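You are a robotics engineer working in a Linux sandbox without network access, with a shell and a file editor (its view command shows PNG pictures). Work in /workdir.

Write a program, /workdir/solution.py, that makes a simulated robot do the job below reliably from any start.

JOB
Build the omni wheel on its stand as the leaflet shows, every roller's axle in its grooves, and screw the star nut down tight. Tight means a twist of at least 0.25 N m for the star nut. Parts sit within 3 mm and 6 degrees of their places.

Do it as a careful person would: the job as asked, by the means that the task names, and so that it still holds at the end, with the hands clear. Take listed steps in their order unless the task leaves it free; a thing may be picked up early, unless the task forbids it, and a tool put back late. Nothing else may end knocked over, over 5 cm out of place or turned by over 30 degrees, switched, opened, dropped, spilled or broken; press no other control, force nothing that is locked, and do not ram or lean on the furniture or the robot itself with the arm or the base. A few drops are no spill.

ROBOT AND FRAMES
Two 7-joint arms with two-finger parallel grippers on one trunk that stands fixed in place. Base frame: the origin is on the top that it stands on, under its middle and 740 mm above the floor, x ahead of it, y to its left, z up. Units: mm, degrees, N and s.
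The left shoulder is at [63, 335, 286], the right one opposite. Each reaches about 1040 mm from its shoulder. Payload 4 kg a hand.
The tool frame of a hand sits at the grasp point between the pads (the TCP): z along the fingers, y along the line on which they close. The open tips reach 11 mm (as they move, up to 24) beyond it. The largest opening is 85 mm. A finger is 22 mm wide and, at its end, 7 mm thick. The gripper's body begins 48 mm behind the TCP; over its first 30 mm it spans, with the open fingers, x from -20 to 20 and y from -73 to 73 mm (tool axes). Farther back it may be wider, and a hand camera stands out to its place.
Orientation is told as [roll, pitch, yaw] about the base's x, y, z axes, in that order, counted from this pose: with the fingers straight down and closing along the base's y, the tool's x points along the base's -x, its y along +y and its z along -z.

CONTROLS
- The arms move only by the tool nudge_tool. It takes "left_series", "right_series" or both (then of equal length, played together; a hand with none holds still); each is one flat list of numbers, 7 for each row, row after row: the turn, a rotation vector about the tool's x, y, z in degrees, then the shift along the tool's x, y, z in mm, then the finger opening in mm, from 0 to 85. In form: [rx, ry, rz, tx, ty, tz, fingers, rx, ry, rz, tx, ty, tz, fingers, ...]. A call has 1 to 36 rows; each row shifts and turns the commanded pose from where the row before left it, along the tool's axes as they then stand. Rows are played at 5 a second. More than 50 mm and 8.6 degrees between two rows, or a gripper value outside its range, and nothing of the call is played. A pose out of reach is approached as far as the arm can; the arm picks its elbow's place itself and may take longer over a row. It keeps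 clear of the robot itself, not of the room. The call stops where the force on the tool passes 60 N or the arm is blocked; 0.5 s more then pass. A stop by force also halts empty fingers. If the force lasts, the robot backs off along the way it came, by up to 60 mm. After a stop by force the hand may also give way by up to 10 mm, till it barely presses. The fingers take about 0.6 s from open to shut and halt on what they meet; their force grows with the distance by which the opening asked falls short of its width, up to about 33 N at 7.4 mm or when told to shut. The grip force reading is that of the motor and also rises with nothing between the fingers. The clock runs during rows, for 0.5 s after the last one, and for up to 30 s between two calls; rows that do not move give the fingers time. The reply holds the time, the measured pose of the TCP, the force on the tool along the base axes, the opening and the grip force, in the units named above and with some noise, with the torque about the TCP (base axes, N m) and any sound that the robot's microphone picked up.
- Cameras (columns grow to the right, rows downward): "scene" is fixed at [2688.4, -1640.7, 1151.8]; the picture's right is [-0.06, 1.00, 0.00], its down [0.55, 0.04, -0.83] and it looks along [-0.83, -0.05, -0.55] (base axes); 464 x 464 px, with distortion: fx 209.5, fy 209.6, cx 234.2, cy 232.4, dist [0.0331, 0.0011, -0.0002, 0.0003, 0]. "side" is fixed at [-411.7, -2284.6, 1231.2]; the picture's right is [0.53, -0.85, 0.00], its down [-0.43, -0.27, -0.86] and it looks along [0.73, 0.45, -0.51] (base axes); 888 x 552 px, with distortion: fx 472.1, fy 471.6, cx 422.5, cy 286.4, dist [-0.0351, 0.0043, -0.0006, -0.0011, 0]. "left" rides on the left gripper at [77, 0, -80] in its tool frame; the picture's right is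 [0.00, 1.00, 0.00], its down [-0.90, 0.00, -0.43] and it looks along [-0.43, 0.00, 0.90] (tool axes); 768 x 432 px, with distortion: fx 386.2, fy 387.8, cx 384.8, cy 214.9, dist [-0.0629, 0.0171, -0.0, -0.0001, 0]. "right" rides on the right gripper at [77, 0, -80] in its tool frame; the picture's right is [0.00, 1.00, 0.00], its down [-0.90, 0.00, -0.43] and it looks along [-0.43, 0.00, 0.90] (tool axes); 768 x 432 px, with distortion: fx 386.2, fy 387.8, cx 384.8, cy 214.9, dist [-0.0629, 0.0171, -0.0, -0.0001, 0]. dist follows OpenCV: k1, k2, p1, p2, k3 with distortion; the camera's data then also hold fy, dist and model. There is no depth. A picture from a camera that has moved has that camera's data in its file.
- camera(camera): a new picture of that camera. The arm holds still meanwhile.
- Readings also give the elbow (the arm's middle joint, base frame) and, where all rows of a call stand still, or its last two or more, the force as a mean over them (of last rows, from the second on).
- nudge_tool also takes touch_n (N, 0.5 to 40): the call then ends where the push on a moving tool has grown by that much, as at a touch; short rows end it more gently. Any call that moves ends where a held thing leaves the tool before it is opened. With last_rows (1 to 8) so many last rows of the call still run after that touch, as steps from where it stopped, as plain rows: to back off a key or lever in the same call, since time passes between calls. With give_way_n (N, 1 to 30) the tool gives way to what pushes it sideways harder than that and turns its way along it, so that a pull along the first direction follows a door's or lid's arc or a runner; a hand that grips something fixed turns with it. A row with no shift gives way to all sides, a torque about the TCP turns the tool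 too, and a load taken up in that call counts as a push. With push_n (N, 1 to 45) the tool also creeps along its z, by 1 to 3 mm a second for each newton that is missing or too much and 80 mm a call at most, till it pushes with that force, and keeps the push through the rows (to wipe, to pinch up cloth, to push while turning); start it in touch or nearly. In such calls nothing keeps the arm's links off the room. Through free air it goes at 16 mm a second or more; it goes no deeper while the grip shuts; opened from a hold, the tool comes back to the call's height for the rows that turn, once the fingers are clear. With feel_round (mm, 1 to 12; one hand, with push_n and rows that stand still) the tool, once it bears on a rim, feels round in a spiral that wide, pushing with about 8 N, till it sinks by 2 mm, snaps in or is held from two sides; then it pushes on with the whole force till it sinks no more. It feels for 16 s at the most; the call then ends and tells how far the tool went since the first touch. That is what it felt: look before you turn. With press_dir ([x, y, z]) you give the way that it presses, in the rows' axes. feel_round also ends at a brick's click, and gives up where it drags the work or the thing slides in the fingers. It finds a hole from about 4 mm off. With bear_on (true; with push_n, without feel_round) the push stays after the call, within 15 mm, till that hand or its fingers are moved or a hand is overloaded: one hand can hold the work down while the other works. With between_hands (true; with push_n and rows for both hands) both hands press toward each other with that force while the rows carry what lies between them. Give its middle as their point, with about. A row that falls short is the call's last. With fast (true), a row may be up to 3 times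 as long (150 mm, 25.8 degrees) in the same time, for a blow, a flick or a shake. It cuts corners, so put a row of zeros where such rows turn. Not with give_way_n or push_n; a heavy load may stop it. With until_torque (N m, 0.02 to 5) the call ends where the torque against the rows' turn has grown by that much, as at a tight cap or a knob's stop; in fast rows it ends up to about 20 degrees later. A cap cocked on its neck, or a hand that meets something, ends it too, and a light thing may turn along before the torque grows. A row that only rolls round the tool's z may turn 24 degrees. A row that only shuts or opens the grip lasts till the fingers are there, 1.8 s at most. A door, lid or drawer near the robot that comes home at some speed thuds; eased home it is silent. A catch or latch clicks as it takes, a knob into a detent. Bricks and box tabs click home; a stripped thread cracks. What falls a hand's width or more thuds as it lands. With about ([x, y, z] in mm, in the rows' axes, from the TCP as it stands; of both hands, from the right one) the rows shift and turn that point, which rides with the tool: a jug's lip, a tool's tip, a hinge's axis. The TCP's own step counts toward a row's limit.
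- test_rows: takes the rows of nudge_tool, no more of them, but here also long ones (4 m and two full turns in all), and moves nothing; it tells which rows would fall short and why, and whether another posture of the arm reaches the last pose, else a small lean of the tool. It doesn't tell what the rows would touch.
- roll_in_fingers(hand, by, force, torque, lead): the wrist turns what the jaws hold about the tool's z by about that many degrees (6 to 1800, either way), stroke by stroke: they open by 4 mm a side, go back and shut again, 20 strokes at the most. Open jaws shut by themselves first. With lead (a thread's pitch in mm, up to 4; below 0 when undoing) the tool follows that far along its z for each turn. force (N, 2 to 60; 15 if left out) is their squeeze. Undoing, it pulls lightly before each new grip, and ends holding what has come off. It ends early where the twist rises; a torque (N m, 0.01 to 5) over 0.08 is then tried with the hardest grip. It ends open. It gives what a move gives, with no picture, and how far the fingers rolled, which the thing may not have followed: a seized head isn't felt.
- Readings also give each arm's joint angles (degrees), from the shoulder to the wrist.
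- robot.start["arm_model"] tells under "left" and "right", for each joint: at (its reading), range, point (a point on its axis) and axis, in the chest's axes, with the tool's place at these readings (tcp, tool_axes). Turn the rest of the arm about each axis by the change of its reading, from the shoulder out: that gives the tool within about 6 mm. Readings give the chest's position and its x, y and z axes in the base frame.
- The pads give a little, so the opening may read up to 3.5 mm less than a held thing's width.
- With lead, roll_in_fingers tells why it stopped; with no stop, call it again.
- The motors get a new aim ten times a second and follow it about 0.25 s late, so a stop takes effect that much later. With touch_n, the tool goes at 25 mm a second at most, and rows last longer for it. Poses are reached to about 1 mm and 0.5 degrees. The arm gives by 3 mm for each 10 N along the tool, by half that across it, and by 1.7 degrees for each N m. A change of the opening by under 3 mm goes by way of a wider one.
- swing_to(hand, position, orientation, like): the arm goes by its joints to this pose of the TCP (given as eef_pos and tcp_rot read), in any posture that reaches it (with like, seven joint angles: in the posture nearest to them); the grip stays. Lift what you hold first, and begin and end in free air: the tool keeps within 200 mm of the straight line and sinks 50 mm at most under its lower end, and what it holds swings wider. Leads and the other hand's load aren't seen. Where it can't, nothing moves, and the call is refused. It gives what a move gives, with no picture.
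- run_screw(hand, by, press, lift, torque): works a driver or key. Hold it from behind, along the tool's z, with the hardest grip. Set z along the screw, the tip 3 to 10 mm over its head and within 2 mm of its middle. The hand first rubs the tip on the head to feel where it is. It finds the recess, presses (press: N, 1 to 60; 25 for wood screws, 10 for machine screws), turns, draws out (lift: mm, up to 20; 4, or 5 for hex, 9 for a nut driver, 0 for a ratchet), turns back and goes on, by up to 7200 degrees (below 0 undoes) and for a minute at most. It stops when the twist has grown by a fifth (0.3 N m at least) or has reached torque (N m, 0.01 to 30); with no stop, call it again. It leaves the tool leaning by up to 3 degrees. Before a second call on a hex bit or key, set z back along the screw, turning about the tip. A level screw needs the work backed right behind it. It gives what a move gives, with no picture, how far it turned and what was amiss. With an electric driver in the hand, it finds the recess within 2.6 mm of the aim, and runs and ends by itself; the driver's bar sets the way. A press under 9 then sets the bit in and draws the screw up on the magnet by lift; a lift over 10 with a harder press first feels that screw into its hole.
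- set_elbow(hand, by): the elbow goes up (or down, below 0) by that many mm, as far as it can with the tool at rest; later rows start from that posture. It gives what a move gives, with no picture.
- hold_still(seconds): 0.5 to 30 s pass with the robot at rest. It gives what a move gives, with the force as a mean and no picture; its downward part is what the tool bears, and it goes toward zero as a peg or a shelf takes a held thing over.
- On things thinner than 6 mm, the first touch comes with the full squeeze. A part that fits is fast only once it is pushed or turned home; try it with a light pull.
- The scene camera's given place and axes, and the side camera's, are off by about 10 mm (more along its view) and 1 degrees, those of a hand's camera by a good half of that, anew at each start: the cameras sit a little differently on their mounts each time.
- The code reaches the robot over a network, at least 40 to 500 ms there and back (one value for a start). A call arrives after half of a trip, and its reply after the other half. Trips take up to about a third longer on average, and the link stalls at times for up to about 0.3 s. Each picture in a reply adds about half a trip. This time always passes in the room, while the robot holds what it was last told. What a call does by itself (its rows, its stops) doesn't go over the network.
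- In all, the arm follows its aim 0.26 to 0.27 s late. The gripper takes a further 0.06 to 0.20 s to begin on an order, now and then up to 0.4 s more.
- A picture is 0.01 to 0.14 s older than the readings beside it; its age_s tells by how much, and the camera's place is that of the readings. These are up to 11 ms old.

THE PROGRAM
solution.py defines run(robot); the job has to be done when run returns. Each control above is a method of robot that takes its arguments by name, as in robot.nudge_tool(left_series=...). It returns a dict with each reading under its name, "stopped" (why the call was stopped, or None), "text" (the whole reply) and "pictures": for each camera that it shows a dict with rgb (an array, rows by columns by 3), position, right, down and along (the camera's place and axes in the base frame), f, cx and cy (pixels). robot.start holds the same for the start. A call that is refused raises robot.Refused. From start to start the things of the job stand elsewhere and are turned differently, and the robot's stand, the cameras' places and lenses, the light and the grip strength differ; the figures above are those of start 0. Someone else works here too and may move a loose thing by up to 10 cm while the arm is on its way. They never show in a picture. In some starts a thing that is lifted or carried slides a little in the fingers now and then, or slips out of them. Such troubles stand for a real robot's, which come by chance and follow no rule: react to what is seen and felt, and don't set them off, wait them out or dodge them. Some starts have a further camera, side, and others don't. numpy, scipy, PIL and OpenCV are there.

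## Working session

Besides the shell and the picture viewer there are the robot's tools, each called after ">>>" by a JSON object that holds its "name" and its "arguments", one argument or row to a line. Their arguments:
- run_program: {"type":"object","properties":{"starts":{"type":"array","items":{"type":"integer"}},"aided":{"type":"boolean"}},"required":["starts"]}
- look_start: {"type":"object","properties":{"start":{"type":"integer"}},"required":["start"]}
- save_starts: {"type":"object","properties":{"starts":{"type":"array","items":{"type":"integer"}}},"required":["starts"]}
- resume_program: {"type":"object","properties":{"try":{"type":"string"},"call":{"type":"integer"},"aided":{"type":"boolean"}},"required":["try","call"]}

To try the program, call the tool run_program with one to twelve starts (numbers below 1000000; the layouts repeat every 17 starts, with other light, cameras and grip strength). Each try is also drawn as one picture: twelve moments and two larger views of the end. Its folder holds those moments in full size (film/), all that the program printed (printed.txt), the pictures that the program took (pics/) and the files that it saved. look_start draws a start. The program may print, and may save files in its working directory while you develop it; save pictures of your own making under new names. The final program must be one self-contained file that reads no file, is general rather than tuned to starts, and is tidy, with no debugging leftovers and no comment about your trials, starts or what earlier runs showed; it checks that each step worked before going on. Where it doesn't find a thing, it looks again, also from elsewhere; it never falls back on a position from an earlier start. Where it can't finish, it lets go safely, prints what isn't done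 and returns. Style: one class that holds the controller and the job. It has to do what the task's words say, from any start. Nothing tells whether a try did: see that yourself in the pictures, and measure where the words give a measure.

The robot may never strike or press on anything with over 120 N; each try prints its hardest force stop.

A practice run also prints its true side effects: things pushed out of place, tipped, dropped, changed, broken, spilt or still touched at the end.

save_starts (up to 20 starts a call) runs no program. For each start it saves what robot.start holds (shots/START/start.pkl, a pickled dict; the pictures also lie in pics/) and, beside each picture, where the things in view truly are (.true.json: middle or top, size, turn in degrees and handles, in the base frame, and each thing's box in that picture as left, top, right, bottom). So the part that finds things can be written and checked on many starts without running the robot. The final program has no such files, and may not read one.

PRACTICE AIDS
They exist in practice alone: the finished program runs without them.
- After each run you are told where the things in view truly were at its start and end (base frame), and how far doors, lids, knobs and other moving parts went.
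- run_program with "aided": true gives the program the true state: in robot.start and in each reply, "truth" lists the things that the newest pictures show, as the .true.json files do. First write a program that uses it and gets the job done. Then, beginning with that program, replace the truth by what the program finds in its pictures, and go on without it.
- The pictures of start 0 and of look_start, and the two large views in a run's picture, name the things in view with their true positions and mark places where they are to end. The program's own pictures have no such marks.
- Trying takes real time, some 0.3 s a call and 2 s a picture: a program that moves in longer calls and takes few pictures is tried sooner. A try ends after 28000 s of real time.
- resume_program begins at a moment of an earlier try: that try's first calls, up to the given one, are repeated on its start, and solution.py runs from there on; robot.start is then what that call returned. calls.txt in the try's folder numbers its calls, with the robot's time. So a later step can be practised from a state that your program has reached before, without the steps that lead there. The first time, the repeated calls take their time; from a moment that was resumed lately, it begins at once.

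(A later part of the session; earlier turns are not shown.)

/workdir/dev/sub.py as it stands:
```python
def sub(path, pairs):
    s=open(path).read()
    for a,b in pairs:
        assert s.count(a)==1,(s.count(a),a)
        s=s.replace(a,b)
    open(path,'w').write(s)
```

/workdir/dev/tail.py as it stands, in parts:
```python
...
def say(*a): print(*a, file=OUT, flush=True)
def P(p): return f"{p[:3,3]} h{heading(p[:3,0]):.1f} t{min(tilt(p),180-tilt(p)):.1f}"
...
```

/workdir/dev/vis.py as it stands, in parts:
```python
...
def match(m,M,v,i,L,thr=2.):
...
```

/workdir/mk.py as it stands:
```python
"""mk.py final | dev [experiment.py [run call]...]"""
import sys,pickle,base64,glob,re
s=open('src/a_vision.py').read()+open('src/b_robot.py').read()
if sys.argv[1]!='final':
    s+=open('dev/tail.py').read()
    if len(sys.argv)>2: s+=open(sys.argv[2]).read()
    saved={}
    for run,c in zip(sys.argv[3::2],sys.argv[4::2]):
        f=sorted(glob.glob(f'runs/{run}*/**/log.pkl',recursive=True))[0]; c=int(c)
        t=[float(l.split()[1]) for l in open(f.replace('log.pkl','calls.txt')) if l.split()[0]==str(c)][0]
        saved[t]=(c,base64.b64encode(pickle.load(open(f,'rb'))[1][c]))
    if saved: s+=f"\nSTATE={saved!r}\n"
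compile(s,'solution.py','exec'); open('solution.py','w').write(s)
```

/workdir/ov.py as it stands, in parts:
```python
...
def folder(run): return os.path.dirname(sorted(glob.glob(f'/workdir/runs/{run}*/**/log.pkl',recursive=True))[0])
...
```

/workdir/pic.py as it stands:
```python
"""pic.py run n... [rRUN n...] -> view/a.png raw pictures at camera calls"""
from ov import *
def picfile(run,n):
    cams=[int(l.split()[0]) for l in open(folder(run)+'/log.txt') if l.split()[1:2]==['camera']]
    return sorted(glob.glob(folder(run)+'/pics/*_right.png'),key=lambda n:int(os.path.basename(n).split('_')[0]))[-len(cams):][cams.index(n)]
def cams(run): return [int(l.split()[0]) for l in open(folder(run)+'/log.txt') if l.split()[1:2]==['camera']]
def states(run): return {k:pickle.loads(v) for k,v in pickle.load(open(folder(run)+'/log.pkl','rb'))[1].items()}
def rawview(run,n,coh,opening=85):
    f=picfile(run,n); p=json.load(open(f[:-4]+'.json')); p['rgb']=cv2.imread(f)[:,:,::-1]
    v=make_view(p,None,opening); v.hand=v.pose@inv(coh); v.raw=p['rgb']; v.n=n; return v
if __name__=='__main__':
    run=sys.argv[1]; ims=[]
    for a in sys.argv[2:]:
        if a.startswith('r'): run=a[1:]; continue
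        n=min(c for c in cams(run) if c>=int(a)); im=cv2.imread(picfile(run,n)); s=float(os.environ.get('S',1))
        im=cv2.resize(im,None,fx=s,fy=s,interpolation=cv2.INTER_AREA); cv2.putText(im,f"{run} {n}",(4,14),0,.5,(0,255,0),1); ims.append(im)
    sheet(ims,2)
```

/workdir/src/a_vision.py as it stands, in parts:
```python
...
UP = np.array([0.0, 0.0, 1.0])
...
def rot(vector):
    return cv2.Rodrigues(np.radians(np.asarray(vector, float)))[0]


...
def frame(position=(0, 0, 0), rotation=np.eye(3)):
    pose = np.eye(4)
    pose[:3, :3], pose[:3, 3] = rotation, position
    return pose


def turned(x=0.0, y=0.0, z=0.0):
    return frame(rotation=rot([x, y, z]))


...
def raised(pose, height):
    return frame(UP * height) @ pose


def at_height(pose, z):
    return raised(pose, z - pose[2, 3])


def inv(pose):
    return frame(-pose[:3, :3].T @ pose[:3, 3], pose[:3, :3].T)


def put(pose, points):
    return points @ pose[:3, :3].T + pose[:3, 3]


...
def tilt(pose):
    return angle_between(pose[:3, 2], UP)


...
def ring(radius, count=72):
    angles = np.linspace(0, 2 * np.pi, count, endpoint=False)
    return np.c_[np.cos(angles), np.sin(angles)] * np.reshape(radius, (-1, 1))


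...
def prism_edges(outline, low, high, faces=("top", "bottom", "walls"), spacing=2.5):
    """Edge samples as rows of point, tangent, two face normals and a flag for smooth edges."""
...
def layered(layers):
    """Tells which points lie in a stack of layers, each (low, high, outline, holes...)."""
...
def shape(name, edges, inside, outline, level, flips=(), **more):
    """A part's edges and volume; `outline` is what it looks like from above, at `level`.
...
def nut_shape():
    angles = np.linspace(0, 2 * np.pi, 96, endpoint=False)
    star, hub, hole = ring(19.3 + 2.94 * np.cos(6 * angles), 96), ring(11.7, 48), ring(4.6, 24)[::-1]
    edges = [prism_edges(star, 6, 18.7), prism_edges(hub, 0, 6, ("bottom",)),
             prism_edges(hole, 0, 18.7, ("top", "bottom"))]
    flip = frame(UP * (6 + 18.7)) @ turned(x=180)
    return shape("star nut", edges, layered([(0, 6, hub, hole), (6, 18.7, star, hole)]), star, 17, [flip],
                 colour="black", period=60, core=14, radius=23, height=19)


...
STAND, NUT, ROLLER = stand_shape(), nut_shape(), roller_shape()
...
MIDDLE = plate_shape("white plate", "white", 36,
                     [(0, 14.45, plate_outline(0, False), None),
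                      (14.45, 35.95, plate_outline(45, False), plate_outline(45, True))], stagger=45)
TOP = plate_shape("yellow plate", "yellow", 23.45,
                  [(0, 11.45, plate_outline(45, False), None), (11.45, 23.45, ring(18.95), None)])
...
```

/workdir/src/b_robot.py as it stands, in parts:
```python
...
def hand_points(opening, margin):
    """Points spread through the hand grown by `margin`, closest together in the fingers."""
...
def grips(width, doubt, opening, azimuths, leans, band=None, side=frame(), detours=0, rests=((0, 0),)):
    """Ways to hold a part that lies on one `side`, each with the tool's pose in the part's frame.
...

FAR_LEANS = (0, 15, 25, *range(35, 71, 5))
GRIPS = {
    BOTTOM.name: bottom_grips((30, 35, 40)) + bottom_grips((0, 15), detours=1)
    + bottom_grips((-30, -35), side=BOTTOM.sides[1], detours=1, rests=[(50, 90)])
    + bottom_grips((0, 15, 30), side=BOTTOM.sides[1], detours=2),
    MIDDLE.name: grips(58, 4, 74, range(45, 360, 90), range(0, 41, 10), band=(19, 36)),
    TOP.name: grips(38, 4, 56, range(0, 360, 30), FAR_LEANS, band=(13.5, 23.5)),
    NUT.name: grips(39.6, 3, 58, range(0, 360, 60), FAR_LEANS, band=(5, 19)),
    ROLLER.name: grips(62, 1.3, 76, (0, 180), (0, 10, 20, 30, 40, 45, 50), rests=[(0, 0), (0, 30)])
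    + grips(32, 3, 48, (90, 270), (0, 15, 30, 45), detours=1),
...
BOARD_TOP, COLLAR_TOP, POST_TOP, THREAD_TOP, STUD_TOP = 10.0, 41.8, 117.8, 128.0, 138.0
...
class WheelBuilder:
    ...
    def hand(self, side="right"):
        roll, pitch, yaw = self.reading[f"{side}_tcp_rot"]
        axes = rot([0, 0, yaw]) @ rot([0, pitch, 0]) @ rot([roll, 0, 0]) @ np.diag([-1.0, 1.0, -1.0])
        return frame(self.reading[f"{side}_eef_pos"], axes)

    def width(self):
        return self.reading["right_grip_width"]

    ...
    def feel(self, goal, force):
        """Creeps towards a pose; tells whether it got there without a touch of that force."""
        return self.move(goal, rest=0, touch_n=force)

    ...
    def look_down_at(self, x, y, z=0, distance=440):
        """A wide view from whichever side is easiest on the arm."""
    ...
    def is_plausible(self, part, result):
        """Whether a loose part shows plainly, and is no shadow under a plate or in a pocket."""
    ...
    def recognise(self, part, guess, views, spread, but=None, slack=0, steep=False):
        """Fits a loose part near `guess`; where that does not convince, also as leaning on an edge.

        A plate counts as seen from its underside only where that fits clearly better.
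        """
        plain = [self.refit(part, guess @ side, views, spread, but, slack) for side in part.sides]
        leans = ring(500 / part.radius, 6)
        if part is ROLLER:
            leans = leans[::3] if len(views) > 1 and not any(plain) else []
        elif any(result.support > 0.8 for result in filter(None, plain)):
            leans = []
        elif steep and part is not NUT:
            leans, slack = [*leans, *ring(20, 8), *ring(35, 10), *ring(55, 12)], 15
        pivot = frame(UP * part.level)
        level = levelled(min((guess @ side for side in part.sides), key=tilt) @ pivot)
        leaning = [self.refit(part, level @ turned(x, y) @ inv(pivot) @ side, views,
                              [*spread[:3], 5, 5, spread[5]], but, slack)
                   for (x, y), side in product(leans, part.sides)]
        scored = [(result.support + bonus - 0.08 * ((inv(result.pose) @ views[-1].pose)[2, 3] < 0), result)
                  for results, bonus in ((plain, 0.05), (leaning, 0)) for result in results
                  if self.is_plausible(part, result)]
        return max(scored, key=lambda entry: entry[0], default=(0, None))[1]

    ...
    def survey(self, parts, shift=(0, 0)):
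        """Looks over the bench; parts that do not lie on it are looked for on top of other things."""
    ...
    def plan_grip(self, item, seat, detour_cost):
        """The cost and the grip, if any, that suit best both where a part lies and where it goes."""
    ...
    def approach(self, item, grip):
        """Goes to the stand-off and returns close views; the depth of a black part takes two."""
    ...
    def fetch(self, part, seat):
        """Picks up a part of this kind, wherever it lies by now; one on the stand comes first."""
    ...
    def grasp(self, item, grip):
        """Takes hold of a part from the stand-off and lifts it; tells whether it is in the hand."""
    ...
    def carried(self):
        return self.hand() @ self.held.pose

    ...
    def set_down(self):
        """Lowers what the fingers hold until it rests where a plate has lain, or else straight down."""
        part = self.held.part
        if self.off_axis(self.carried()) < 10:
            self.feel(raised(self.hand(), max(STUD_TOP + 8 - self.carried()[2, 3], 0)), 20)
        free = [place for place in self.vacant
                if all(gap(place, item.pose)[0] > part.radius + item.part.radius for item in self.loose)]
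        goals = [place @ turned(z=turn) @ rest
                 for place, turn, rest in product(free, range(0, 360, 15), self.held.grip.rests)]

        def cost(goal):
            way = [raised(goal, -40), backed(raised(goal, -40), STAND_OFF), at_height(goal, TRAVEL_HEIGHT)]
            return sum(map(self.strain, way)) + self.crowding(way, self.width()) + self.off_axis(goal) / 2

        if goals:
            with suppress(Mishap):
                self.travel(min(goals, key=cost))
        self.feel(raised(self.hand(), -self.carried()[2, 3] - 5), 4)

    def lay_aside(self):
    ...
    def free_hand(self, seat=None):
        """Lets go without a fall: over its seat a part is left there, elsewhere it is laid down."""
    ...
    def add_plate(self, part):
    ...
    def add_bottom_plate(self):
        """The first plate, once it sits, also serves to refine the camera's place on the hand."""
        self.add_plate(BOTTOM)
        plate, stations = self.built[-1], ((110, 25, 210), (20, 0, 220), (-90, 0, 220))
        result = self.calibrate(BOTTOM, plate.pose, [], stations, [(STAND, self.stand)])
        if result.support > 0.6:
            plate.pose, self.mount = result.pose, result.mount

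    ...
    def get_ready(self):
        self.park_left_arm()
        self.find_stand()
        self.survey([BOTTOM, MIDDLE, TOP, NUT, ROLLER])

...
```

```bash
cd /workdir && python3 - <<'E'
import sys; sys.path.insert(0,'dev')
from sub import sub
sub('src/a_vision.py',[
("ring(11.7, 48)","ring(11.9, 48)"),("prism_edges(hub, 0, 6,","prism_edges(hub, 0.6, 6,"),
('''    flip = frame(UP * (6 + 18.7)) @ turned(x=180)
    return shape("star nut", edges, layered([(0, 6, hub, hole), (6, 18.7, star, hole)]), star, 17, [flip],
''','''    flip = frame(UP * (6 + 18.7)) @ turned(x=180)
    return shape("star nut", edges, layered([(0.6, 6, hub, hole), (6, 18.7, star, hole)]), star, 17, [flip],
'''),
])
sub('src/b_robot.py',[
('''    NUT.name: grips(39.6, 3, 58, range(0, 360, 60), FAR_LEANS, band=(5, 19)),
''','''    NUT.name: nut_grips(FAR_LEANS, band=(5, 19))
    + nut_grips((-40,), band=(8, 19), side=NUT.sides[1], detours=1, rests=[(0, 107)])
    + nut_grips(FAR_LEANS, band=(8, 19), side=NUT.sides[1], detours=2),
'''),
('''FAR_LEANS = (0,''','''def nut_grips(leans, **more):
    return grips(39.6, 3, 58, range(0, 360, 60), leans, **more)


FAR_LEANS = (0,'''),
('''        A plate counts as seen from its underside only where that fits clearly better.
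        """
''','''        A plate counts as seen from its underside only where that fits clearly better; the nut,
        whose underside has more edges, already where it fits about as well.
        """
        underside = 0.08 if part is NUT else -0.08
'''),
('''        scored = [(result.support + bonus - 0.08 * ((inv(result.pose) @ views[-1].pose)[2, 3] < 0), result)
                  for results, bonus in ((plain, 0.05), (leaning, 0)) for result in results
                  if self.is_plausible(part, result)]
''','''        scored = [(result.support + bonus + underside * ((inv(result.pose) @ views[-1].pose)[2, 3] < 0),
                   result) for results, bonus in ((plain, 0.05), (leaning, 0)) for result in results
                  if self.is_plausible(part, result)]
'''),
('''        self.feel(raised(self.hand(), -self.carried()[2, 3] - 5), 4)
''','''        body = hand_points(self.width(), 1)
        room = put(self.hand(), body[body[:, 2] < -20])[:, 2].min() - BOARD_TOP
        self.feel(raised(self.hand(), -min(self.carried()[2, 3] + 5, room)), 4)
'''),
])
E
cat > dev/e9.py <<'E'
# stress test: the nut is overturned again and again
import random
def main(b):
    rnd = random.Random(int(abs(b.reading['right_eef_pos'][0]*10)))
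    def truth(tag):
        t = b.robot.camera(camera='right').get('truth', []); t = t['things'] if isinstance(t, dict) else t
        say('!! TRUTH', tag, N[0], [(x['centre'], x.get('tilt'), x.get('size')) for x in t if 'star nut' in x['name']], [f"{P(i.pose)} T{tilt(i.pose):.0f}" for i in b.loose if i.part is NUT])
    _lay = WheelBuilder.lay_aside
    def lay_aside(self): d = self.held.grip.detours; _lay(self); truth(f'laid {d}')
    b.get_ready(); b.add_bottom_plate(); b.add_plate(MIDDLE); b.add_plate(TOP)
    seat = at_height(b.stand, THREAD_TOP); keep = GRIPS[NUT.name]; vacant = list(b.vacant)
    WheelBuilder.lay_aside = lay_aside
    try:
      for k in range(4):
        # put it down upright somewhere near, then overturn it
        b.fetch(NUT, seat); say('!! FETCHED', k, N[0]); b.free_hand(); b.survey([NUT])
        GRIPS[NUT.name] = nut_grips((-42,), band=(5, 19), detours=1, rests=[(0, 120)])
        item = [i for i in b.loose if i.part is NUT][0]
        for _ in range(2):
            grip = b.plan_grip(item, seat, 0)[1]
            item.pose = b.recognise(NUT, item.pose, b.approach(item, grip), [6, 6, 6, 5, 5, 6], item, 20).pose
        GRIPS[NUT.name] = keep
        if b.grasp(item, grip):
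            b.vacant = [frame([rnd.uniform(-25, 25), rnd.uniform(-20, 20), 0]) @ vacant[k % len(vacant)]]
            _lay(b); b.vacant = list(vacant)
        b.survey([NUT]); b.look_down_at(750, -200); truth('overturned')
      b.fetch(NUT, seat); say('!! FETCHED last', N[0])
    except Exception: say('!!', traceback.format_exc()[-300:])
    b.free_hand()
E
python3 mk.py dev dev/e9.py
```

```text
(no output)
```

>>> {"name": "run_program", "arguments": {
  "starts": [2,3,5,7,10,14],
  "aided": true
}}

```text
start 2: the program ran to its end; ended at 549 s after 264 calls; force stops 0; side effects: none; picture: runs/034_start2/film.png
truly, at the start (base frame, mm): wheel stand middle [523.0, -105.0, 69.0], turned 3.0 degrees; rubber roller middle [193.0, -118.0, 29.0], turned 2.0 degrees; rubber roller middle [195.0, -178.0, 29.0], turned 2.0 degrees; rubber roller middle [198.0, -238.0, 29.0], turned 2.0 degrees; rubber roller middle [200.0, -298.0, 29.0], turned 2.0 degrees; rubber roller middle [295.0, -114.0, 29.0], turned 2.0 degrees; rubber roller middle [297.0, -174.0, 29.0], turned 2.0 degrees; rubber roller middle [300.0, -234.0, 29.0], turned 2.0 degrees; rubber roller middle [302.0, -294.0, 29.0], turned 2.0 degrees; wheel plate middle [490.0, -274.0, 9.0], turned -146.0 degrees; wheel plate middle [689.0, -136.0, 28.0], turned -8.0 degrees; wheel plate middle [865.0, -330.0, 22.0], turned -85.0 degrees; star nut middle [643.0, -324.0, 20.0], turned 48.0 degrees; omni wheel leaflet middle [526.0, 132.0, 133.0], turned -14.0 degrees; omni wheel parts board middle [247.0, -205.0, 16.0], turned 2.0 degrees; omni wheel parts board middle [762.0, -213.0, 5.0], turned -2.0 degrees
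truly, at the end (base frame, mm): wheel stand middle [523.0, -105.0, 69.0], turned 3.0 degrees; rubber roller middle [193.0, -118.0, 29.0], turned 2.0 degrees; rubber roller middle [195.0, -178.0, 29.0], turned 2.0 degrees; rubber roller middle [198.0, -238.0, 29.0], turned 2.0 degrees; rubber roller middle [200.0, -298.0, 29.0], turned 2.0 degrees; rubber roller middle [295.0, -114.0, 29.0], turned 2.0 degrees; rubber roller middle [297.0, -174.0, 29.0], turned 2.0 degrees; rubber roller middle [300.0, -234.0, 29.0], turned 2.0 degrees; rubber roller middle [302.0, -294.0, 29.0], turned 2.0 degrees; wheel plate middle [522.0, -106.0, 51.0], turned -177.0 degrees; wheel plate middle [523.0, -106.0, 78.0], turned 3.0 degrees; wheel plate middle [523.0, -106.0, 108.0], turned -87.0 degrees; star nut middle [494.0, -246.0, 20.0], turned 18.0 degrees; omni wheel leaflet middle [526.0, 132.0, 133.0], turned -14.0 degrees; omni wheel parts board middle [247.0, -205.0, 16.0], turned 2.0 degrees
truly, parts that move: brown mailer left inner wall turns from 90 (shut) to 0 (open) degrees: 0 at the start, 0 to 0 on the way, 0 at the end
calls 262 real 641 cpu 84

start 3: the program ran to its end; ended at 870 s after 396 calls; force stops 0; side effects: none; picture: runs/034_start3/film.png
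truly, at the start (base frame, mm): wheel stand middle [493.0, -291.0, 69.0], turned -162.0 degrees; rubber roller middle [203.0, -127.0, 29.0], turned 5.0 degrees; rubber roller middle [208.0, -187.0, 29.0], turned 5.0 degrees; rubber roller middle [213.0, -246.0, 29.0], turned 5.0 degrees; rubber roller middle [218.0, -306.0, 29.0], turned 5.0 degrees; rubber roller middle [304.0, -118.0, 29.0], turned 5.0 degrees; rubber roller middle [310.0, -178.0, 29.0], turned 5.0 degrees; rubber roller middle [315.0, -238.0, 29.0], turned 5.0 degrees; rubber roller middle [320.0, -297.0, 29.0], turned 5.0 degrees; wheel plate middle [681.0, -292.0, 19.0], turned -169.0 degrees; wheel plate middle [648.0, -116.0, 28.0], turned 174.0 degrees; wheel plate middle [820.0, -101.0, 22.0], turned 102.0 degrees; star nut middle [900.0, -252.0, 20.0], turned 125.0 degrees; omni wheel leaflet middle [462.0, 89.0, 133.0], turned 4.0 degrees; omni wheel parts board middle [776.0, -212.0, 5.0], turned 6.0 degrees; omni wheel parts board middle [261.0, -211.0, 16.0], turned 5.0 degrees
truly, at the end (base frame, mm): wheel stand middle [493.0, -291.0, 69.0], turned -161.0 degrees; rubber roller middle [203.0, -127.0, 29.0], turned 5.0 degrees; rubber roller middle [208.0, -187.0, 29.0], turned 5.0 degrees; rubber roller middle [213.0, -246.0, 29.0], turned 5.0 degrees; rubber roller middle [218.0, -306.0, 29.0], turned 5.0 degrees; rubber roller middle [304.0, -118.0, 29.0], turned 5.0 degrees; rubber roller middle [310.0, -178.0, 29.0], turned 5.0 degrees; rubber roller middle [315.0, -238.0, 29.0], turned 5.0 degrees; rubber roller middle [320.0, -297.0, 29.0], turned 5.0 degrees; wheel plate middle [493.0, -291.0, 51.0], turned -162.0 degrees; wheel plate middle [493.0, -291.0, 78.0],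 turned -162.0 degrees; wheel plate middle [492.0, -291.0, 108.0], turned 109.0 degrees; star nut middle [684.0, -54.0, 20.0], turned 22.0 degrees; omni wheel leaflet middle [440.0, 145.0, 133.0], turned 11.0 degrees; omni wheel parts board middle [776.0, -212.0, 5.0], turned 6.0 degrees; omni wheel parts board middle [261.0, -211.0, 16.0], turned 5.0 degrees
calls 393 real 872 cpu 81

start 5: the program ran to its end; ended at 1101 s after 546 calls; force stops 0; side effects: none; picture: runs/034_start5/film.png
truly, at the start (base frame, mm): wheel stand middle [511.0, -254.0, 69.0], turned 163.0 degrees; rubber roller middle [188.0, -127.0, 29.0], turned 9.0 degrees; rubber roller middle [198.0, -186.0, 29.0], turned 9.0 degrees; rubber roller middle [207.0, -245.0, 29.0], turned 9.0 degrees; rubber roller middle [217.0, -304.0, 29.0], turned 9.0 degrees; rubber roller middle [289.0, -110.0, 29.0], turned 9.0 degrees; rubber roller middle [298.0, -169.0, 29.0], turned 9.0 degrees; rubber roller middle [308.0, -229.0, 29.0], turned 9.0 degrees; rubber roller middle [318.0, -288.0, 29.0], turned 9.0 degrees; wheel plate middle [689.0, -333.0, 19.0], turned 91.0 degrees; wheel plate middle [705.0, -124.0, 28.0], turned -5.0 degrees; wheel plate middle [883.0, -155.0, 22.0], turned 82.0 degrees; star nut middle [816.0, -20.0, 10.0], turned 50.0 degrees; omni wheel leaflet middle [518.0, 85.0, 133.0], turned 2.0 degrees; omni wheel parts board middle [253.0, -207.0, 16.0], turned 9.0 degrees
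truly, at the end (base frame, mm): wheel stand middle [511.0, -254.0, 69.0], turned 163.0 degrees; rubber roller middle [188.0, -127.0, 29.0], turned 9.0 degrees; rubber roller middle [198.0, -186.0, 29.0], turned 9.0 degrees; rubber roller middle [207.0, -245.0, 29.0], turned 9.0 degrees; rubber roller middle [217.0, -304.0, 29.0], turned 9.0 degrees; rubber roller middle [289.0, -110.0, 29.0], turned 9.0 degrees; rubber roller middle [298.0, -169.0, 29.0], turned 9.0 degrees; rubber roller middle [308.0, -229.0, 29.0], turned 9.0 degrees; rubber roller middle [318.0, -288.0, 29.0], turned 9.0 degrees; wheel plate middle [510.0, -255.0, 51.0], turned 73.0 degrees; wheel plate middle [510.0, -255.0, 78.0], turned -17.0 degrees; wheel plate middle [510.0, -254.0, 108.0], turned -17.0 degrees; star nut middle [686.0, -274.0, 20.0], turned -59.0 degrees; omni wheel parts board middle [781.0, -197.0, 5.0], turned 1.0 degrees; omni wheel leaflet middle [510.0, 128.0, 133.0], turned 7.0 degrees
calls 541 real 1100 cpu 78

start 7: the program ran to its end; ended at 455 s after 231 calls; force stops 0; side effects: none; picture: runs/034_start7/film.png
truly, at the start (base frame, mm): wheel stand middle [491.0, -84.0, 69.0], turned 176.0 degrees; rubber roller middle [230.0, -128.0, 29.0], turned -7.0 degrees; rubber roller middle [223.0, -188.0, 29.0], turned -7.0 degrees; rubber roller middle [215.0, -247.0, 29.0], turned -7.0 degrees; rubber roller middle [207.0, -307.0, 29.0], turned -7.0 degrees; rubber roller middle [331.0, -141.0, 29.0], turned -7.0 degrees; rubber roller middle [324.0, -201.0, 29.0], turned -7.0 degrees; rubber roller middle [316.0, -260.0, 29.0], turned -7.0 degrees; rubber roller middle [308.0, -320.0, 29.0], turned -7.0 degrees; wheel plate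 middle [505.0, -312.0, 9.0], turned -83.0 degrees; wheel plate middle [748.0, -89.0, 28.0], turned 17.0 degrees; wheel plate middle [704.0, -280.0, 22.0], turned 148.0 degrees; star nut middle [883.0, -288.0, 20.0], turned 36.0 degrees; omni wheel leaflet middle [470.0, 149.0, 133.0], turned 9.0 degrees; omni wheel parts board middle [269.0, -223.0, 16.0], turned -7.0 degrees; green main board middle [510.0, 32.0, -176.0], turned 90.0 degrees
truly, at the end (base frame, mm): wheel stand middle [491.0, -84.0, 69.0], turned 176.0 degrees; rubber roller middle [230.0, -128.0, 29.0], turned -7.0 degrees; rubber roller middle [223.0, -188.0, 29.0], turned -7.0 degrees; rubber roller middle [215.0, -247.0, 29.0], turned -7.0 degrees; rubber roller middle [207.0, -307.0, 29.0], turned -7.0 degrees; rubber roller middle [331.0, -141.0, 29.0], turned -7.0 degrees; rubber roller middle [324.0, -201.0, 29.0], turned -7.0 degrees; rubber roller middle [316.0, -260.0, 29.0], turned -7.0 degrees; rubber roller middle [308.0, -320.0, 29.0], turned -7.0 degrees; wheel plate middle [491.0, -85.0, 51.0], turned -95.0 degrees; wheel plate middle [491.0, -84.0, 78.0], turned -6.0 degrees; wheel plate middle [491.0, -84.0, 108.0], turned 174.0 degrees; star nut middle [403.0, -175.0, 12.0], turned -5.0 degrees; omni wheel leaflet middle [470.0, 149.0, 133.0], turned 9.0 degrees; omni wheel parts board middle [269.0, -223.0, 16.0], turned -7.0 degrees; omni wheel parts board middle [780.0, -185.0, 5.0], turned -5.0 degrees
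calls 229 real 515 cpu 33

start 10: the program ran to its end; ended at 762 s after 398 calls; force stops 0; side effects: omni nut on the floor; picture: runs/034_start10/film.png
truly, at the start (base frame, mm): wheel stand middle [508.0, -276.0, 69.0], turned 147.0 degrees; rubber roller middle [225.0, -109.0, 29.0], turned -11.0 degrees; rubber roller middle [214.0, -168.0, 29.0], turned -11.0 degrees; rubber roller middle [203.0, -227.0, 29.0], turned -11.0 degrees; rubber roller middle [191.0, -286.0, 29.0], turned -11.0 degrees; rubber roller middle [325.0, -129.0, 29.0], turned -11.0 degrees; rubber roller middle [314.0, -188.0, 29.0], turned -11.0 degrees; rubber roller middle [303.0, -247.0, 29.0], turned -11.0 degrees; rubber roller middle [291.0, -306.0, 29.0], turned -11.0 degrees; wheel plate middle [701.0, -240.0, 19.0], turned 7.0 degrees; wheel plate middle [693.0, -90.0, 28.0], turned -3.0 degrees; wheel plate middle [922.0, -120.0, 21.0], turned 138.0 degrees; star nut middle [834.0, -296.0, 20.0], turned 41.0 degrees; omni wheel leaflet middle [526.0, 148.0, 133.0], turned 3.0 degrees; omni wheel parts board middle [772.0, -161.0, 5.0], turned 3.0 degrees; omni wheel parts board middle [258.0, -207.0, 16.0], turned -11.0 degrees
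truly, at the end (base frame, mm): wheel stand middle [508.0, -276.0, 69.0], turned 147.0 degrees; rubber roller middle [225.0, -109.0, 29.0], turned -11.0 degrees; rubber roller middle [214.0, -168.0, 29.0], turned -11.0 degrees; rubber roller middle [203.0, -227.0, 29.0], turned -11.0 degrees; rubber roller middle [191.0, -286.0, 29.0], turned -11.0 degrees; rubber roller middle [325.0, -129.0, 29.0], turned -11.0 degrees; rubber roller middle [314.0, -188.0, 29.0], turned -11.0 degrees; rubber roller middle [303.0, -247.0, 29.0], turned -11.0 degrees; rubber roller middle [291.0, -306.0, 29.0], turned -11.0 degrees; wheel plate middle [508.0, -276.0, 51.0], turned 57.0 degrees; wheel plate middle [508.0, -276.0, 78.0], turned -33.0 degrees; wheel plate middle [508.0, -276.0, 108.0], turned 57.0 degrees; star nut middle [618.0, -780.0, -730.0], turned 36.0 degrees; omni wheel parts board middle [772.0, -161.0, 5.0], turned 3.0 degrees; omni wheel leaflet middle [526.0, 148.0, 133.0], turned 3.0 degrees
truly, parts that move: brown mailer left inner wall turns from 90 (shut) to 0 (open) degrees: 0 at the start, 0 to 0 on the way, 0 at the end; brown mailer left front ear turns from 90 (shut) to 0 (open) degrees: -0 at the start, -0 to -0 on the way, -0 at the end
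calls 394 real 825 cpu 55

start 14: the program ran to its end; ended at 1140 s after 533 calls; force stops 0; side effects: none; picture: runs/034_start14/film.png
truly, at the start (base frame, mm): wheel stand middle [501.0, -209.0, 69.0], turned 120.0 degrees; rubber roller middle [208.0, -123.0, 29.0], turned -1.0 degrees; rubber roller middle [207.0, -183.0, 29.0], turned -1.0 degrees; rubber roller middle [207.0, -243.0, 29.0], turned -1.0 degrees; rubber roller middle [206.0, -303.0, 29.0], turned -1.0 degrees; rubber roller middle [310.0, -124.0, 29.0], turned -1.0 degrees; rubber roller middle [309.0, -184.0, 29.0], turned -1.0 degrees; rubber roller middle [309.0, -244.0, 29.0], turned -1.0 degrees; rubber roller middle [308.0, -304.0, 29.0], turned -1.0 degrees; wheel plate middle [716.0, -263.0, 19.0], turned -97.0 degrees; wheel plate middle [689.0, -113.0, 28.0], turned -3.0 degrees; wheel plate middle [864.0, -47.0, 22.0], turned -71.0 degrees; star nut middle [906.0, -188.0, 20.0], turned -147.0 degrees; omni wheel leaflet middle [457.0, 118.0, 133.0], turned 10.0 degrees; omni wheel parts board middle [768.0, -185.0, 5.0], turned 3.0 degrees
truly, at the end (base frame, mm): wheel stand middle [501.0, -209.0, 69.0], turned 120.0 degrees; rubber roller middle [208.0, -123.0, 29.0], turned -1.0 degrees; rubber roller middle [207.0, -183.0, 29.0], turned -1.0 degrees; rubber roller middle [207.0, -243.0, 29.0], turned -1.0 degrees; rubber roller middle [206.0, -303.0, 29.0], turned -1.0 degrees; rubber roller middle [310.0, -124.0, 29.0], turned -1.0 degrees; rubber roller middle [309.0, -184.0, 29.0], turned -1.0 degrees; rubber roller middle [309.0, -244.0, 29.0], turned -1.0 degrees; rubber roller middle [308.0, -304.0, 29.0], turned -1.0 degrees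; wheel plate middle [502.0, -209.0, 51.0], turned -60.0 degrees; wheel plate middle [502.0, -208.0, 78.0], turned 30.0 degrees; wheel plate middle [502.0, -209.0, 108.0], turned 30.0 degrees; star nut middle [675.0, -128.0, 20.0], turned 24.0 degrees; omni wheel parts board middle [768.0, -185.0, 5.0], turned 3.0 degrees; omni wheel leaflet middle [457.0, 118.0, 133.0], turned 10.0 degrees; omni wheel parts board middle [258.0, -212.0, 16.0], turned -1.0 degrees
truly, parts that move: brown mailer left inner wall turns from 90 (shut) to 0 (open) degrees: 0 at the start, 0 to 0 on the way, 0 at the end
calls 524 real 1152 cpu 109
```

```bash
cd /workdir && for d in runs/034_*; do echo "== $d"; grep -h -E '^!!|^[A-Za-z.]*(Error|Unfinished|Mishap)' $d/log.txt | sed -E 's/, \[4[0-9.]*, 4[0-9.]*, [12][0-9.]*\]//' | cut -c1-170; done
```

```text
== runs/034_start10
!! Refused swing_to it found no way there; nothing moved {'hand': 'right', 'position': [509.02392290334035, -264.06327667959084, 225.0], 'orientation': [-0.14729470013348
!! FETCHED 0 157
!! Refused swing_to it found no way there; nothing moved {'hand': 'right', 'position': [697.7138577555867, -232.58525749100056, 225.0], 'orientation': [0.0, 77.9999999999
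!! Refused swing_to it found no way there; nothing moved {'hand': 'right', 'position': [705.3569288777933, -216.29262874550028, 264.5], 'orientation': [0.0, 0.0, -140.0],
!! Refused swing_to it found no way there; nothing moved {'hand': 'right', 'position': [697.7138577555867, -232.58525749100056, 225.0], 'orientation': [0.0, 77.9999999999
!! TRUTH overturned 211 [([698.0, -234.0, 20.0], 180)] ['[ 701.1 -232.5   40.3] h21.4 t4.1 T176']
!! TRUTH laid 1 229 [([699.0, -242.0, 20.0], 0)] []
!! FETCHED 1 252
!! TRUTH overturned 307 [([699.0, -97.0, 20.0], 180)] ['[701.3 -99.    7.9] h29.9 t4.3 T4']
!! TRUTH laid 1 332 [([701.0, -241.0, 20.0], 0)] []
!! FETCHED 2 354
!! Mishap the star nut slipped (call 391)
!! r>
== runs/034_start14
!! FETCHED 0 154
!! TRUTH overturned 207 [([715.0, -244.0, 20.0], 180)] ['[ 716.9 -242.1   42.2] h23.9 t5.1 T175']
!! Refused swing_to it found no way there; nothing moved {'hand': 'right', 'position': [689.1734755991547, -113.6050295004835, 225.0], 'orientation': [0.0, 67.0, -93.5333
!! Refused swing_to it found no way there; nothing moved {'hand': 'right', 'position': [697.4867377995773, -156.40251475024175, 265.7], 'orientation': [0.0, 0.0, -140.0],
!! Refused swing_to it found no way there; nothing moved {'hand': 'right', 'position': [689.1734755991547, -113.6050295004835, 225.0], 'orientation': [0.0, 67.0, -93.5333
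!! TRUTH laid 1 226 [([688.0, -114.0, 20.0], 0)] []
!! FETCHED 1 248
!! Refused swing_to it found no way there; nothing moved {'hand': 'right', 'position': [712.7488356847647, -107.3828812602003, 225.0], 'orientation': [0.0, 77.99999999999
!! Refused swing_to it found no way there; nothing moved {'hand': 'right', 'position': [709.7744178423823, -161.44144063010015, 265.5], 'orientation': [0.0, 0.0, -140.0],
!! Refused swing_to it found no way there; nothing moved {'hand': 'right', 'position': [712.7488356847647, -107.3828812602003, 225.0], 'orientation': [0.0, 77.99999999999
!! TRUTH overturned 303 [([716.0, -110.0, 20.0], 180)] ['[ 716.2 -111.3   10.5] h31.2 t3.9 T4']
!! TRUTH laid 1 327 [([689.0, -117.0, 20.0], 0)] []
!! FETCHED 2 349
!! Refused swing_to it found no way there; nothing moved {'hand': 'right', 'position': [874.531964368392, -50.058375022175134, 225.0], 'orientation': [0.0, 77.99999999999
!! Refused swing_to it found no way there; nothing moved {'hand': 'right', 'position': [791.715982184196, -130.72918751108756, 264.7], 'orientation': [0.0, 0.0, -150.0], 
!! Refused swing_to it found no way there; nothing moved {'hand': 'right', 'position': [874.531964368392, -50.058375022175134, 225.0], 'orientation': [0.0, 77.99999999999
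!! TRUTH overturned 405 [([874.0, -31.0, 18.0], 152)] []
!! TRUTH laid 2 438 [([689.0, -103.0, 20.0], 180)] []
!! TRUTH laid 1 467 [([687.0, -116.0, 20.0], 0)] []
!! FETCHED 3 488
!! Mishap the star nut slipped (call 521)
!! r>
== runs/034_start2
!! FETCHED 0 151
!! Refused swing_to it found no way there; nothing moved {'hand': 'right', 'position': [487.12498726910627, -259.48141666197984, 225.0], 'orientation': [0.0, 77.999999999
!! TRUTH overturned 206 [([487.0, -274.0, 10.0], 180)] ['[ 489.3 -271.2   29.5] h39.1 t4.8 T175']
!! Refused swing_to it found no way there; nothing moved {'hand': 'right', 'position': [489.8373481755572, -273.2793507572467, 225.0], 'orientation': [0.0, 67.0, -70.7525
!! TRUTH laid 1 225 [([494.0, -246.0, 20.0], 90)] []
!! Unfinished no star nut was found that the hand can take (call 262)
!!  ~~~~~~~^^^^^^^^^^^
== runs/034_start3
!! FETCHED 0 154
!! Refused swing_to it found no way there; nothing moved {'hand': 'right', 'position': [689.1779296958472, -275.8046842484253, 225.0], 'orientation': [0.0, 77.99999999999
!! TRUTH overturned 210 [([685.0, -273.0, 20.0], 180)] ['[ 684.7 -272.1   29.8] h-0.2 t2.4 T178']
!! TRUTH laid 1 229 [([684.0, -294.0, 20.0], 0)] []
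!! FETCHED 1 269
!! Refused swing_to it found no way there; nothing moved {'hand': 'right', 'position': [663.3251360939578, -96.79436793213924, 225.0], 'orientation': [0.0, 77.99999999999
!! Refused swing_to it found no way there; nothing moved {'hand': 'right', 'position': [662.6125680469788, -169.19718396606962, 264.5], 'orientation': [0.0, 0.0, -140.0],
!! TRUTH overturned 324 [([684.0, -54.0, 20.0], 90)] ['[684.5 -57.5   7.3] h23.9 t11.3 T11']
!! Unfinished no star nut was found that the hand can take (call 392)
!!  ~~~~~~~^^^^^^^^^^^
== runs/034_start5
!! FETCHED 0 181
!! TRUTH overturned 228 [([756.0, -289.0, 20.0], 0)] ['[ 693.9 -265.7    9.3] h46.5 t0.6 T1', '[ 754.2 -286.9   11.5] h45.9 t3.4 T3']
!! FETCHED 1 247
!! TRUTH overturned 300 [([705.0, -283.0, 20.0], 180)] ['[ 704.3 -282.4   29.8] h10.3 t3.0 T177']
!! Refused swing_to it found no way there; nothing moved {'hand': 'right', 'position': [687.4928828109447, -272.82195140705, 225.0], 'orientation': [0.0, 67.0, 106.294815
!! TRUTH laid 1 320 [([688.0, -270.0, 20.0], 0)] []
!! FETCHED 2 344
!! Refused swing_to it found no way there; nothing moved {'hand': 'right', 'position': [686.5700310317172, -136.56973314784688, 225.0], 'orientation': [0.0, 77.9999999999
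!! TRUTH overturned 398 [([687.0, -138.0, 20.0], 180)] ['[ 686.5 -137.7   28.8] h29.4 t2.6 T177']
!! Refused swing_to it found no way there; nothing moved {'hand': 'right', 'position': [687.4928828109447, -272.82195140705, 225.0], 'orientation': [0.0, 67.0, 106.294815
!! TRUTH laid 1 417 [([686.0, -272.0, 20.0], 0)] []
!! FETCHED 3 439
!! TRUTH overturned 491 [([883.0, -151.0, 20.0], 180)] ['[ 882.3 -150.4   28.1] h-1.3 t2.9 T177']
!! Refused swing_to it found no way there; nothing moved {'hand': 'right', 'position': [687.4928828109447, -272.82195140705, 225.0], 'orientation': [0.0, 67.0, 106.294815
!! Refused swing_to it found no way there; nothing moved {'hand': 'right', 'position': [752.7464414054723, -236.910975703525, 263.8], 'orientation': [0.0, 0.0, -160.0], '
!! TRUTH laid 1 511 [([688.0, -270.0, 20.0], 0)] []
!! FETCHED last 534
== runs/034_start7
!! FETCHED 0 151
!! Refused swing_to it found no way there; nothing moved {'hand': 'right', 'position': [506.25490993975865, -298.9621354617194, 225.0], 'orientation': [0.0, 77.9999999999
!! Refused swing_to it found no way there; nothing moved {'hand': 'right', 'position': [496.27745496987933, -274.2310677308597, 264.65], 'orientation': [0.0, 0.0, -130.0]
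!! TRUTH overturned 205 [([501.0, -338.0, 10.0], 180)] ['[ 500.7 -337.2    3.1] h11.5 t11.5 T12']
!! Mishap the star nut slipped (call 226)
!! r>
```

```bash
cd /workdir && cat > dev/o27.py <<'E'
import sys,re; sys.path.insert(0,'.')
from pic import *
def hand(pos,rpy):
    r,p,y=rpy; return frame(pos, rot([0,0,y])@rot([0,p,0])@rot([r,0,0])@np.diag([-1.,1,-1]))
for run in sys.argv[1:]:
    out=[]
    for l in open(folder(run)+'/log.txt'):
        m=re.match(r'  (\d+) (\w+) .*?t[\d.]+ (\[.*?\]) (\[.*?\]) F(\[.*?\]).* q(\[.*?\])',l)
        if not m: continue
        h=hand(eval(m[3]),eval(m[4])); pts=put(h,np.array([[0,0,-z] for z in range(100,321,20)],float))
        e=(pts[:,1]+48-0.36*pts[:,2])-1000*(pts[:,0]>760); i=e.argmax()
        out.append((e[i],int(m[1]),m[2],m[3],m[4],m[5],pts[i].round()))
    print(run)
    for o in sorted(sorted(out,key=lambda o:-o[0])[:7],key=lambda o:o[1]): print(f'{o[0]:.0f}',*o[1:])
E
python3 dev/o27.py 034_start5 034_start3 034_start2 034_start14; cd runs/034_start5/film; ls; python3 -c "
import cv2,glob,numpy as np
f=sorted(glob.glob('*.png')); print([cv2.imread(x).shape for x in f][:3])"
```

```text
034_start5
82 319 nudge6 [659.0, -174.9, 78.9] [0.4, 66.9, 106.5] [0.3, -0.6, -0.2] [578. 108. 204.]
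29 321 nudge4 [658.7, -174.1, 225.5] [0.6, 66.7, 106.8] [0.3, -0.5, -0.4] [577. 108. 352.]
80 416 nudge6 [657.7, -176.0, 82.8] [-0.3, 66.9, 105.9] [0.4, 0.7, 1.2] [575. 107. 208.]
26 418 nudge4 [658.3, -176.9, 225.5] [0.5, 66.6, 106.8] [0.5, 0.5, 0.0] [576. 105. 353.]
1 509 nudge3 [688.0, -272.3, 35.8] [0.2, 67.0, 106.3] [-0.7, -1.1, -1.0] [606.  11. 161.]
82 510 nudge6 [659.8, -175.4, 79.3] [0.2, 67.0, 106.3] [0.3, 0.0, -0.7] [578. 108. 204.]
29 512 nudge4 [658.9, -175.7, 224.1] [-0.4, 66.9, 105.7] [0.6, -0.3, -0.9] [577. 107. 350.]
034_start3
-43 178 nudge8 [631.3, -177.0, 54.6] [-0.1, -41.9, -63.2] [-0.4, 0.7, 0.9] [535.  14. 293.]
-11 193 nudge6 [688.2, -278.0, 102.7] [0.2, 78.0, 116.6] [0.2, -0.3, -0.9] [549.   2. 169.]
7 194 nudge2 [687.9, -277.6, 54.7] [0.3, 78.1, 116.7] [-0.2, 0.2, 0.0] [549.   3. 121.]
7 195 nudge3 [688.3, -278.0, 54.7] [0.1, 78.1, 116.5] [0.0, 0.5, -0.3] [549.   2. 121.]
99 196 nudge6 [640.9, -178.3, 77.3] [0.2, 78.1, 116.6] [-0.3, 0.1, 0.3] [502. 102. 143.]
42 197 nudge4 [641.3, -181.3, 225.4] [0.2, 78.0, 116.7] [0.1, 0.6, 0.3] [502.  99. 292.]
-29 355 nudge6 [602.2, 32.2, 106.2] [7.1, 31.7, -36.5] [0.1, 1.2, -0.2] [637.  -9. 191.]
034_start2
-44 55 nudge2 [521.6, -99.0, 145.8] [0.1, 29.9, 93.3] [0.2, -0.3, -1.4] [513.  60. 423.]
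-42 57 nudge1 [521.9, -100.2, 136.4] [0.1, 29.9, 93.3] [-1.1, 0.5, -1.3] [513.  59. 414.]
-22 58 nudge2 [521.8, -100.1, 80.9] [0.1, 29.9, 93.3] [0.5, 0.1, -1.0] [513.  59. 358.]
-15 59 nudge1 [522.0, -100.0, 68.4] [0.4, 30.2, 93.5] [-0.3, -1.6, -0.2] [514.  61. 345.]
-15 60 nudge3 [522.1, -100.0, 68.3] [0.4, 30.2, 93.5] [-0.1, -0.6, 0.4] [515.  61. 345.]
0 61 nudge6 [521.1, -57.7, 142.4] [0.4, 30.2, 93.5] [-0.2, -1.0, 0.7] [514. 103. 419.]
-31 63 nudge2 [522.2, -58.5, 223.7] [0.4, 30.0, 93.5] [0.3, 0.5, -0.7] [515. 101. 501.]
034_start14
-10 172 nudge5 [581.4, -33.0, 167.5] [0.2, -43.3, -33.3] [-0.7, 0.5, 0.5] [397.  87. 400.]
-17 174 nudge6 [632.1, -67.1, 105.4] [-0.5, -43.6, -33.3] [-0.2, 0.1, 0.8] [449.  56. 337.]
-19 178 nudge5 [583.8, -36.2, 168.8] [0.4, -41.9, -33.5] [0.1, 0.5, -0.1] [404.  80. 407.]
-20 311 nudge7 [615.5, -52.9, 62.1] [0.0, -38.7, -28.9] [0.8, -0.5, 0.8] [440.  44. 312.]
-4 506 nudge5 [583.0, -34.1, 169.6] [-1.6, -43.5, -32.9] [-0.6, -0.4, 0.2] [403.  93. 402.]
-15 508 nudge6 [635.3, -68.5, 105.9] [-1.6, -43.5, -32.9] [0.1, -0.2, 0.5] [455.  59. 338.]
-19 512 nudge5 [585.3, -38.1, 168.3] [0.3, -41.8, -34.0] [0.5, 0.4, 0.9] [408.  80. 407.]
00_0s.png
01_48s.png
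02_76s.png
03_125s.png
04_180s.png
05_265s.png
06_334s.png
07_473s.png
08_662s.png
09_866s.png
10_967s.png
11_1101s.png
[(400, 640, 3), (400, 640, 3), (400, 640, 3)]
```

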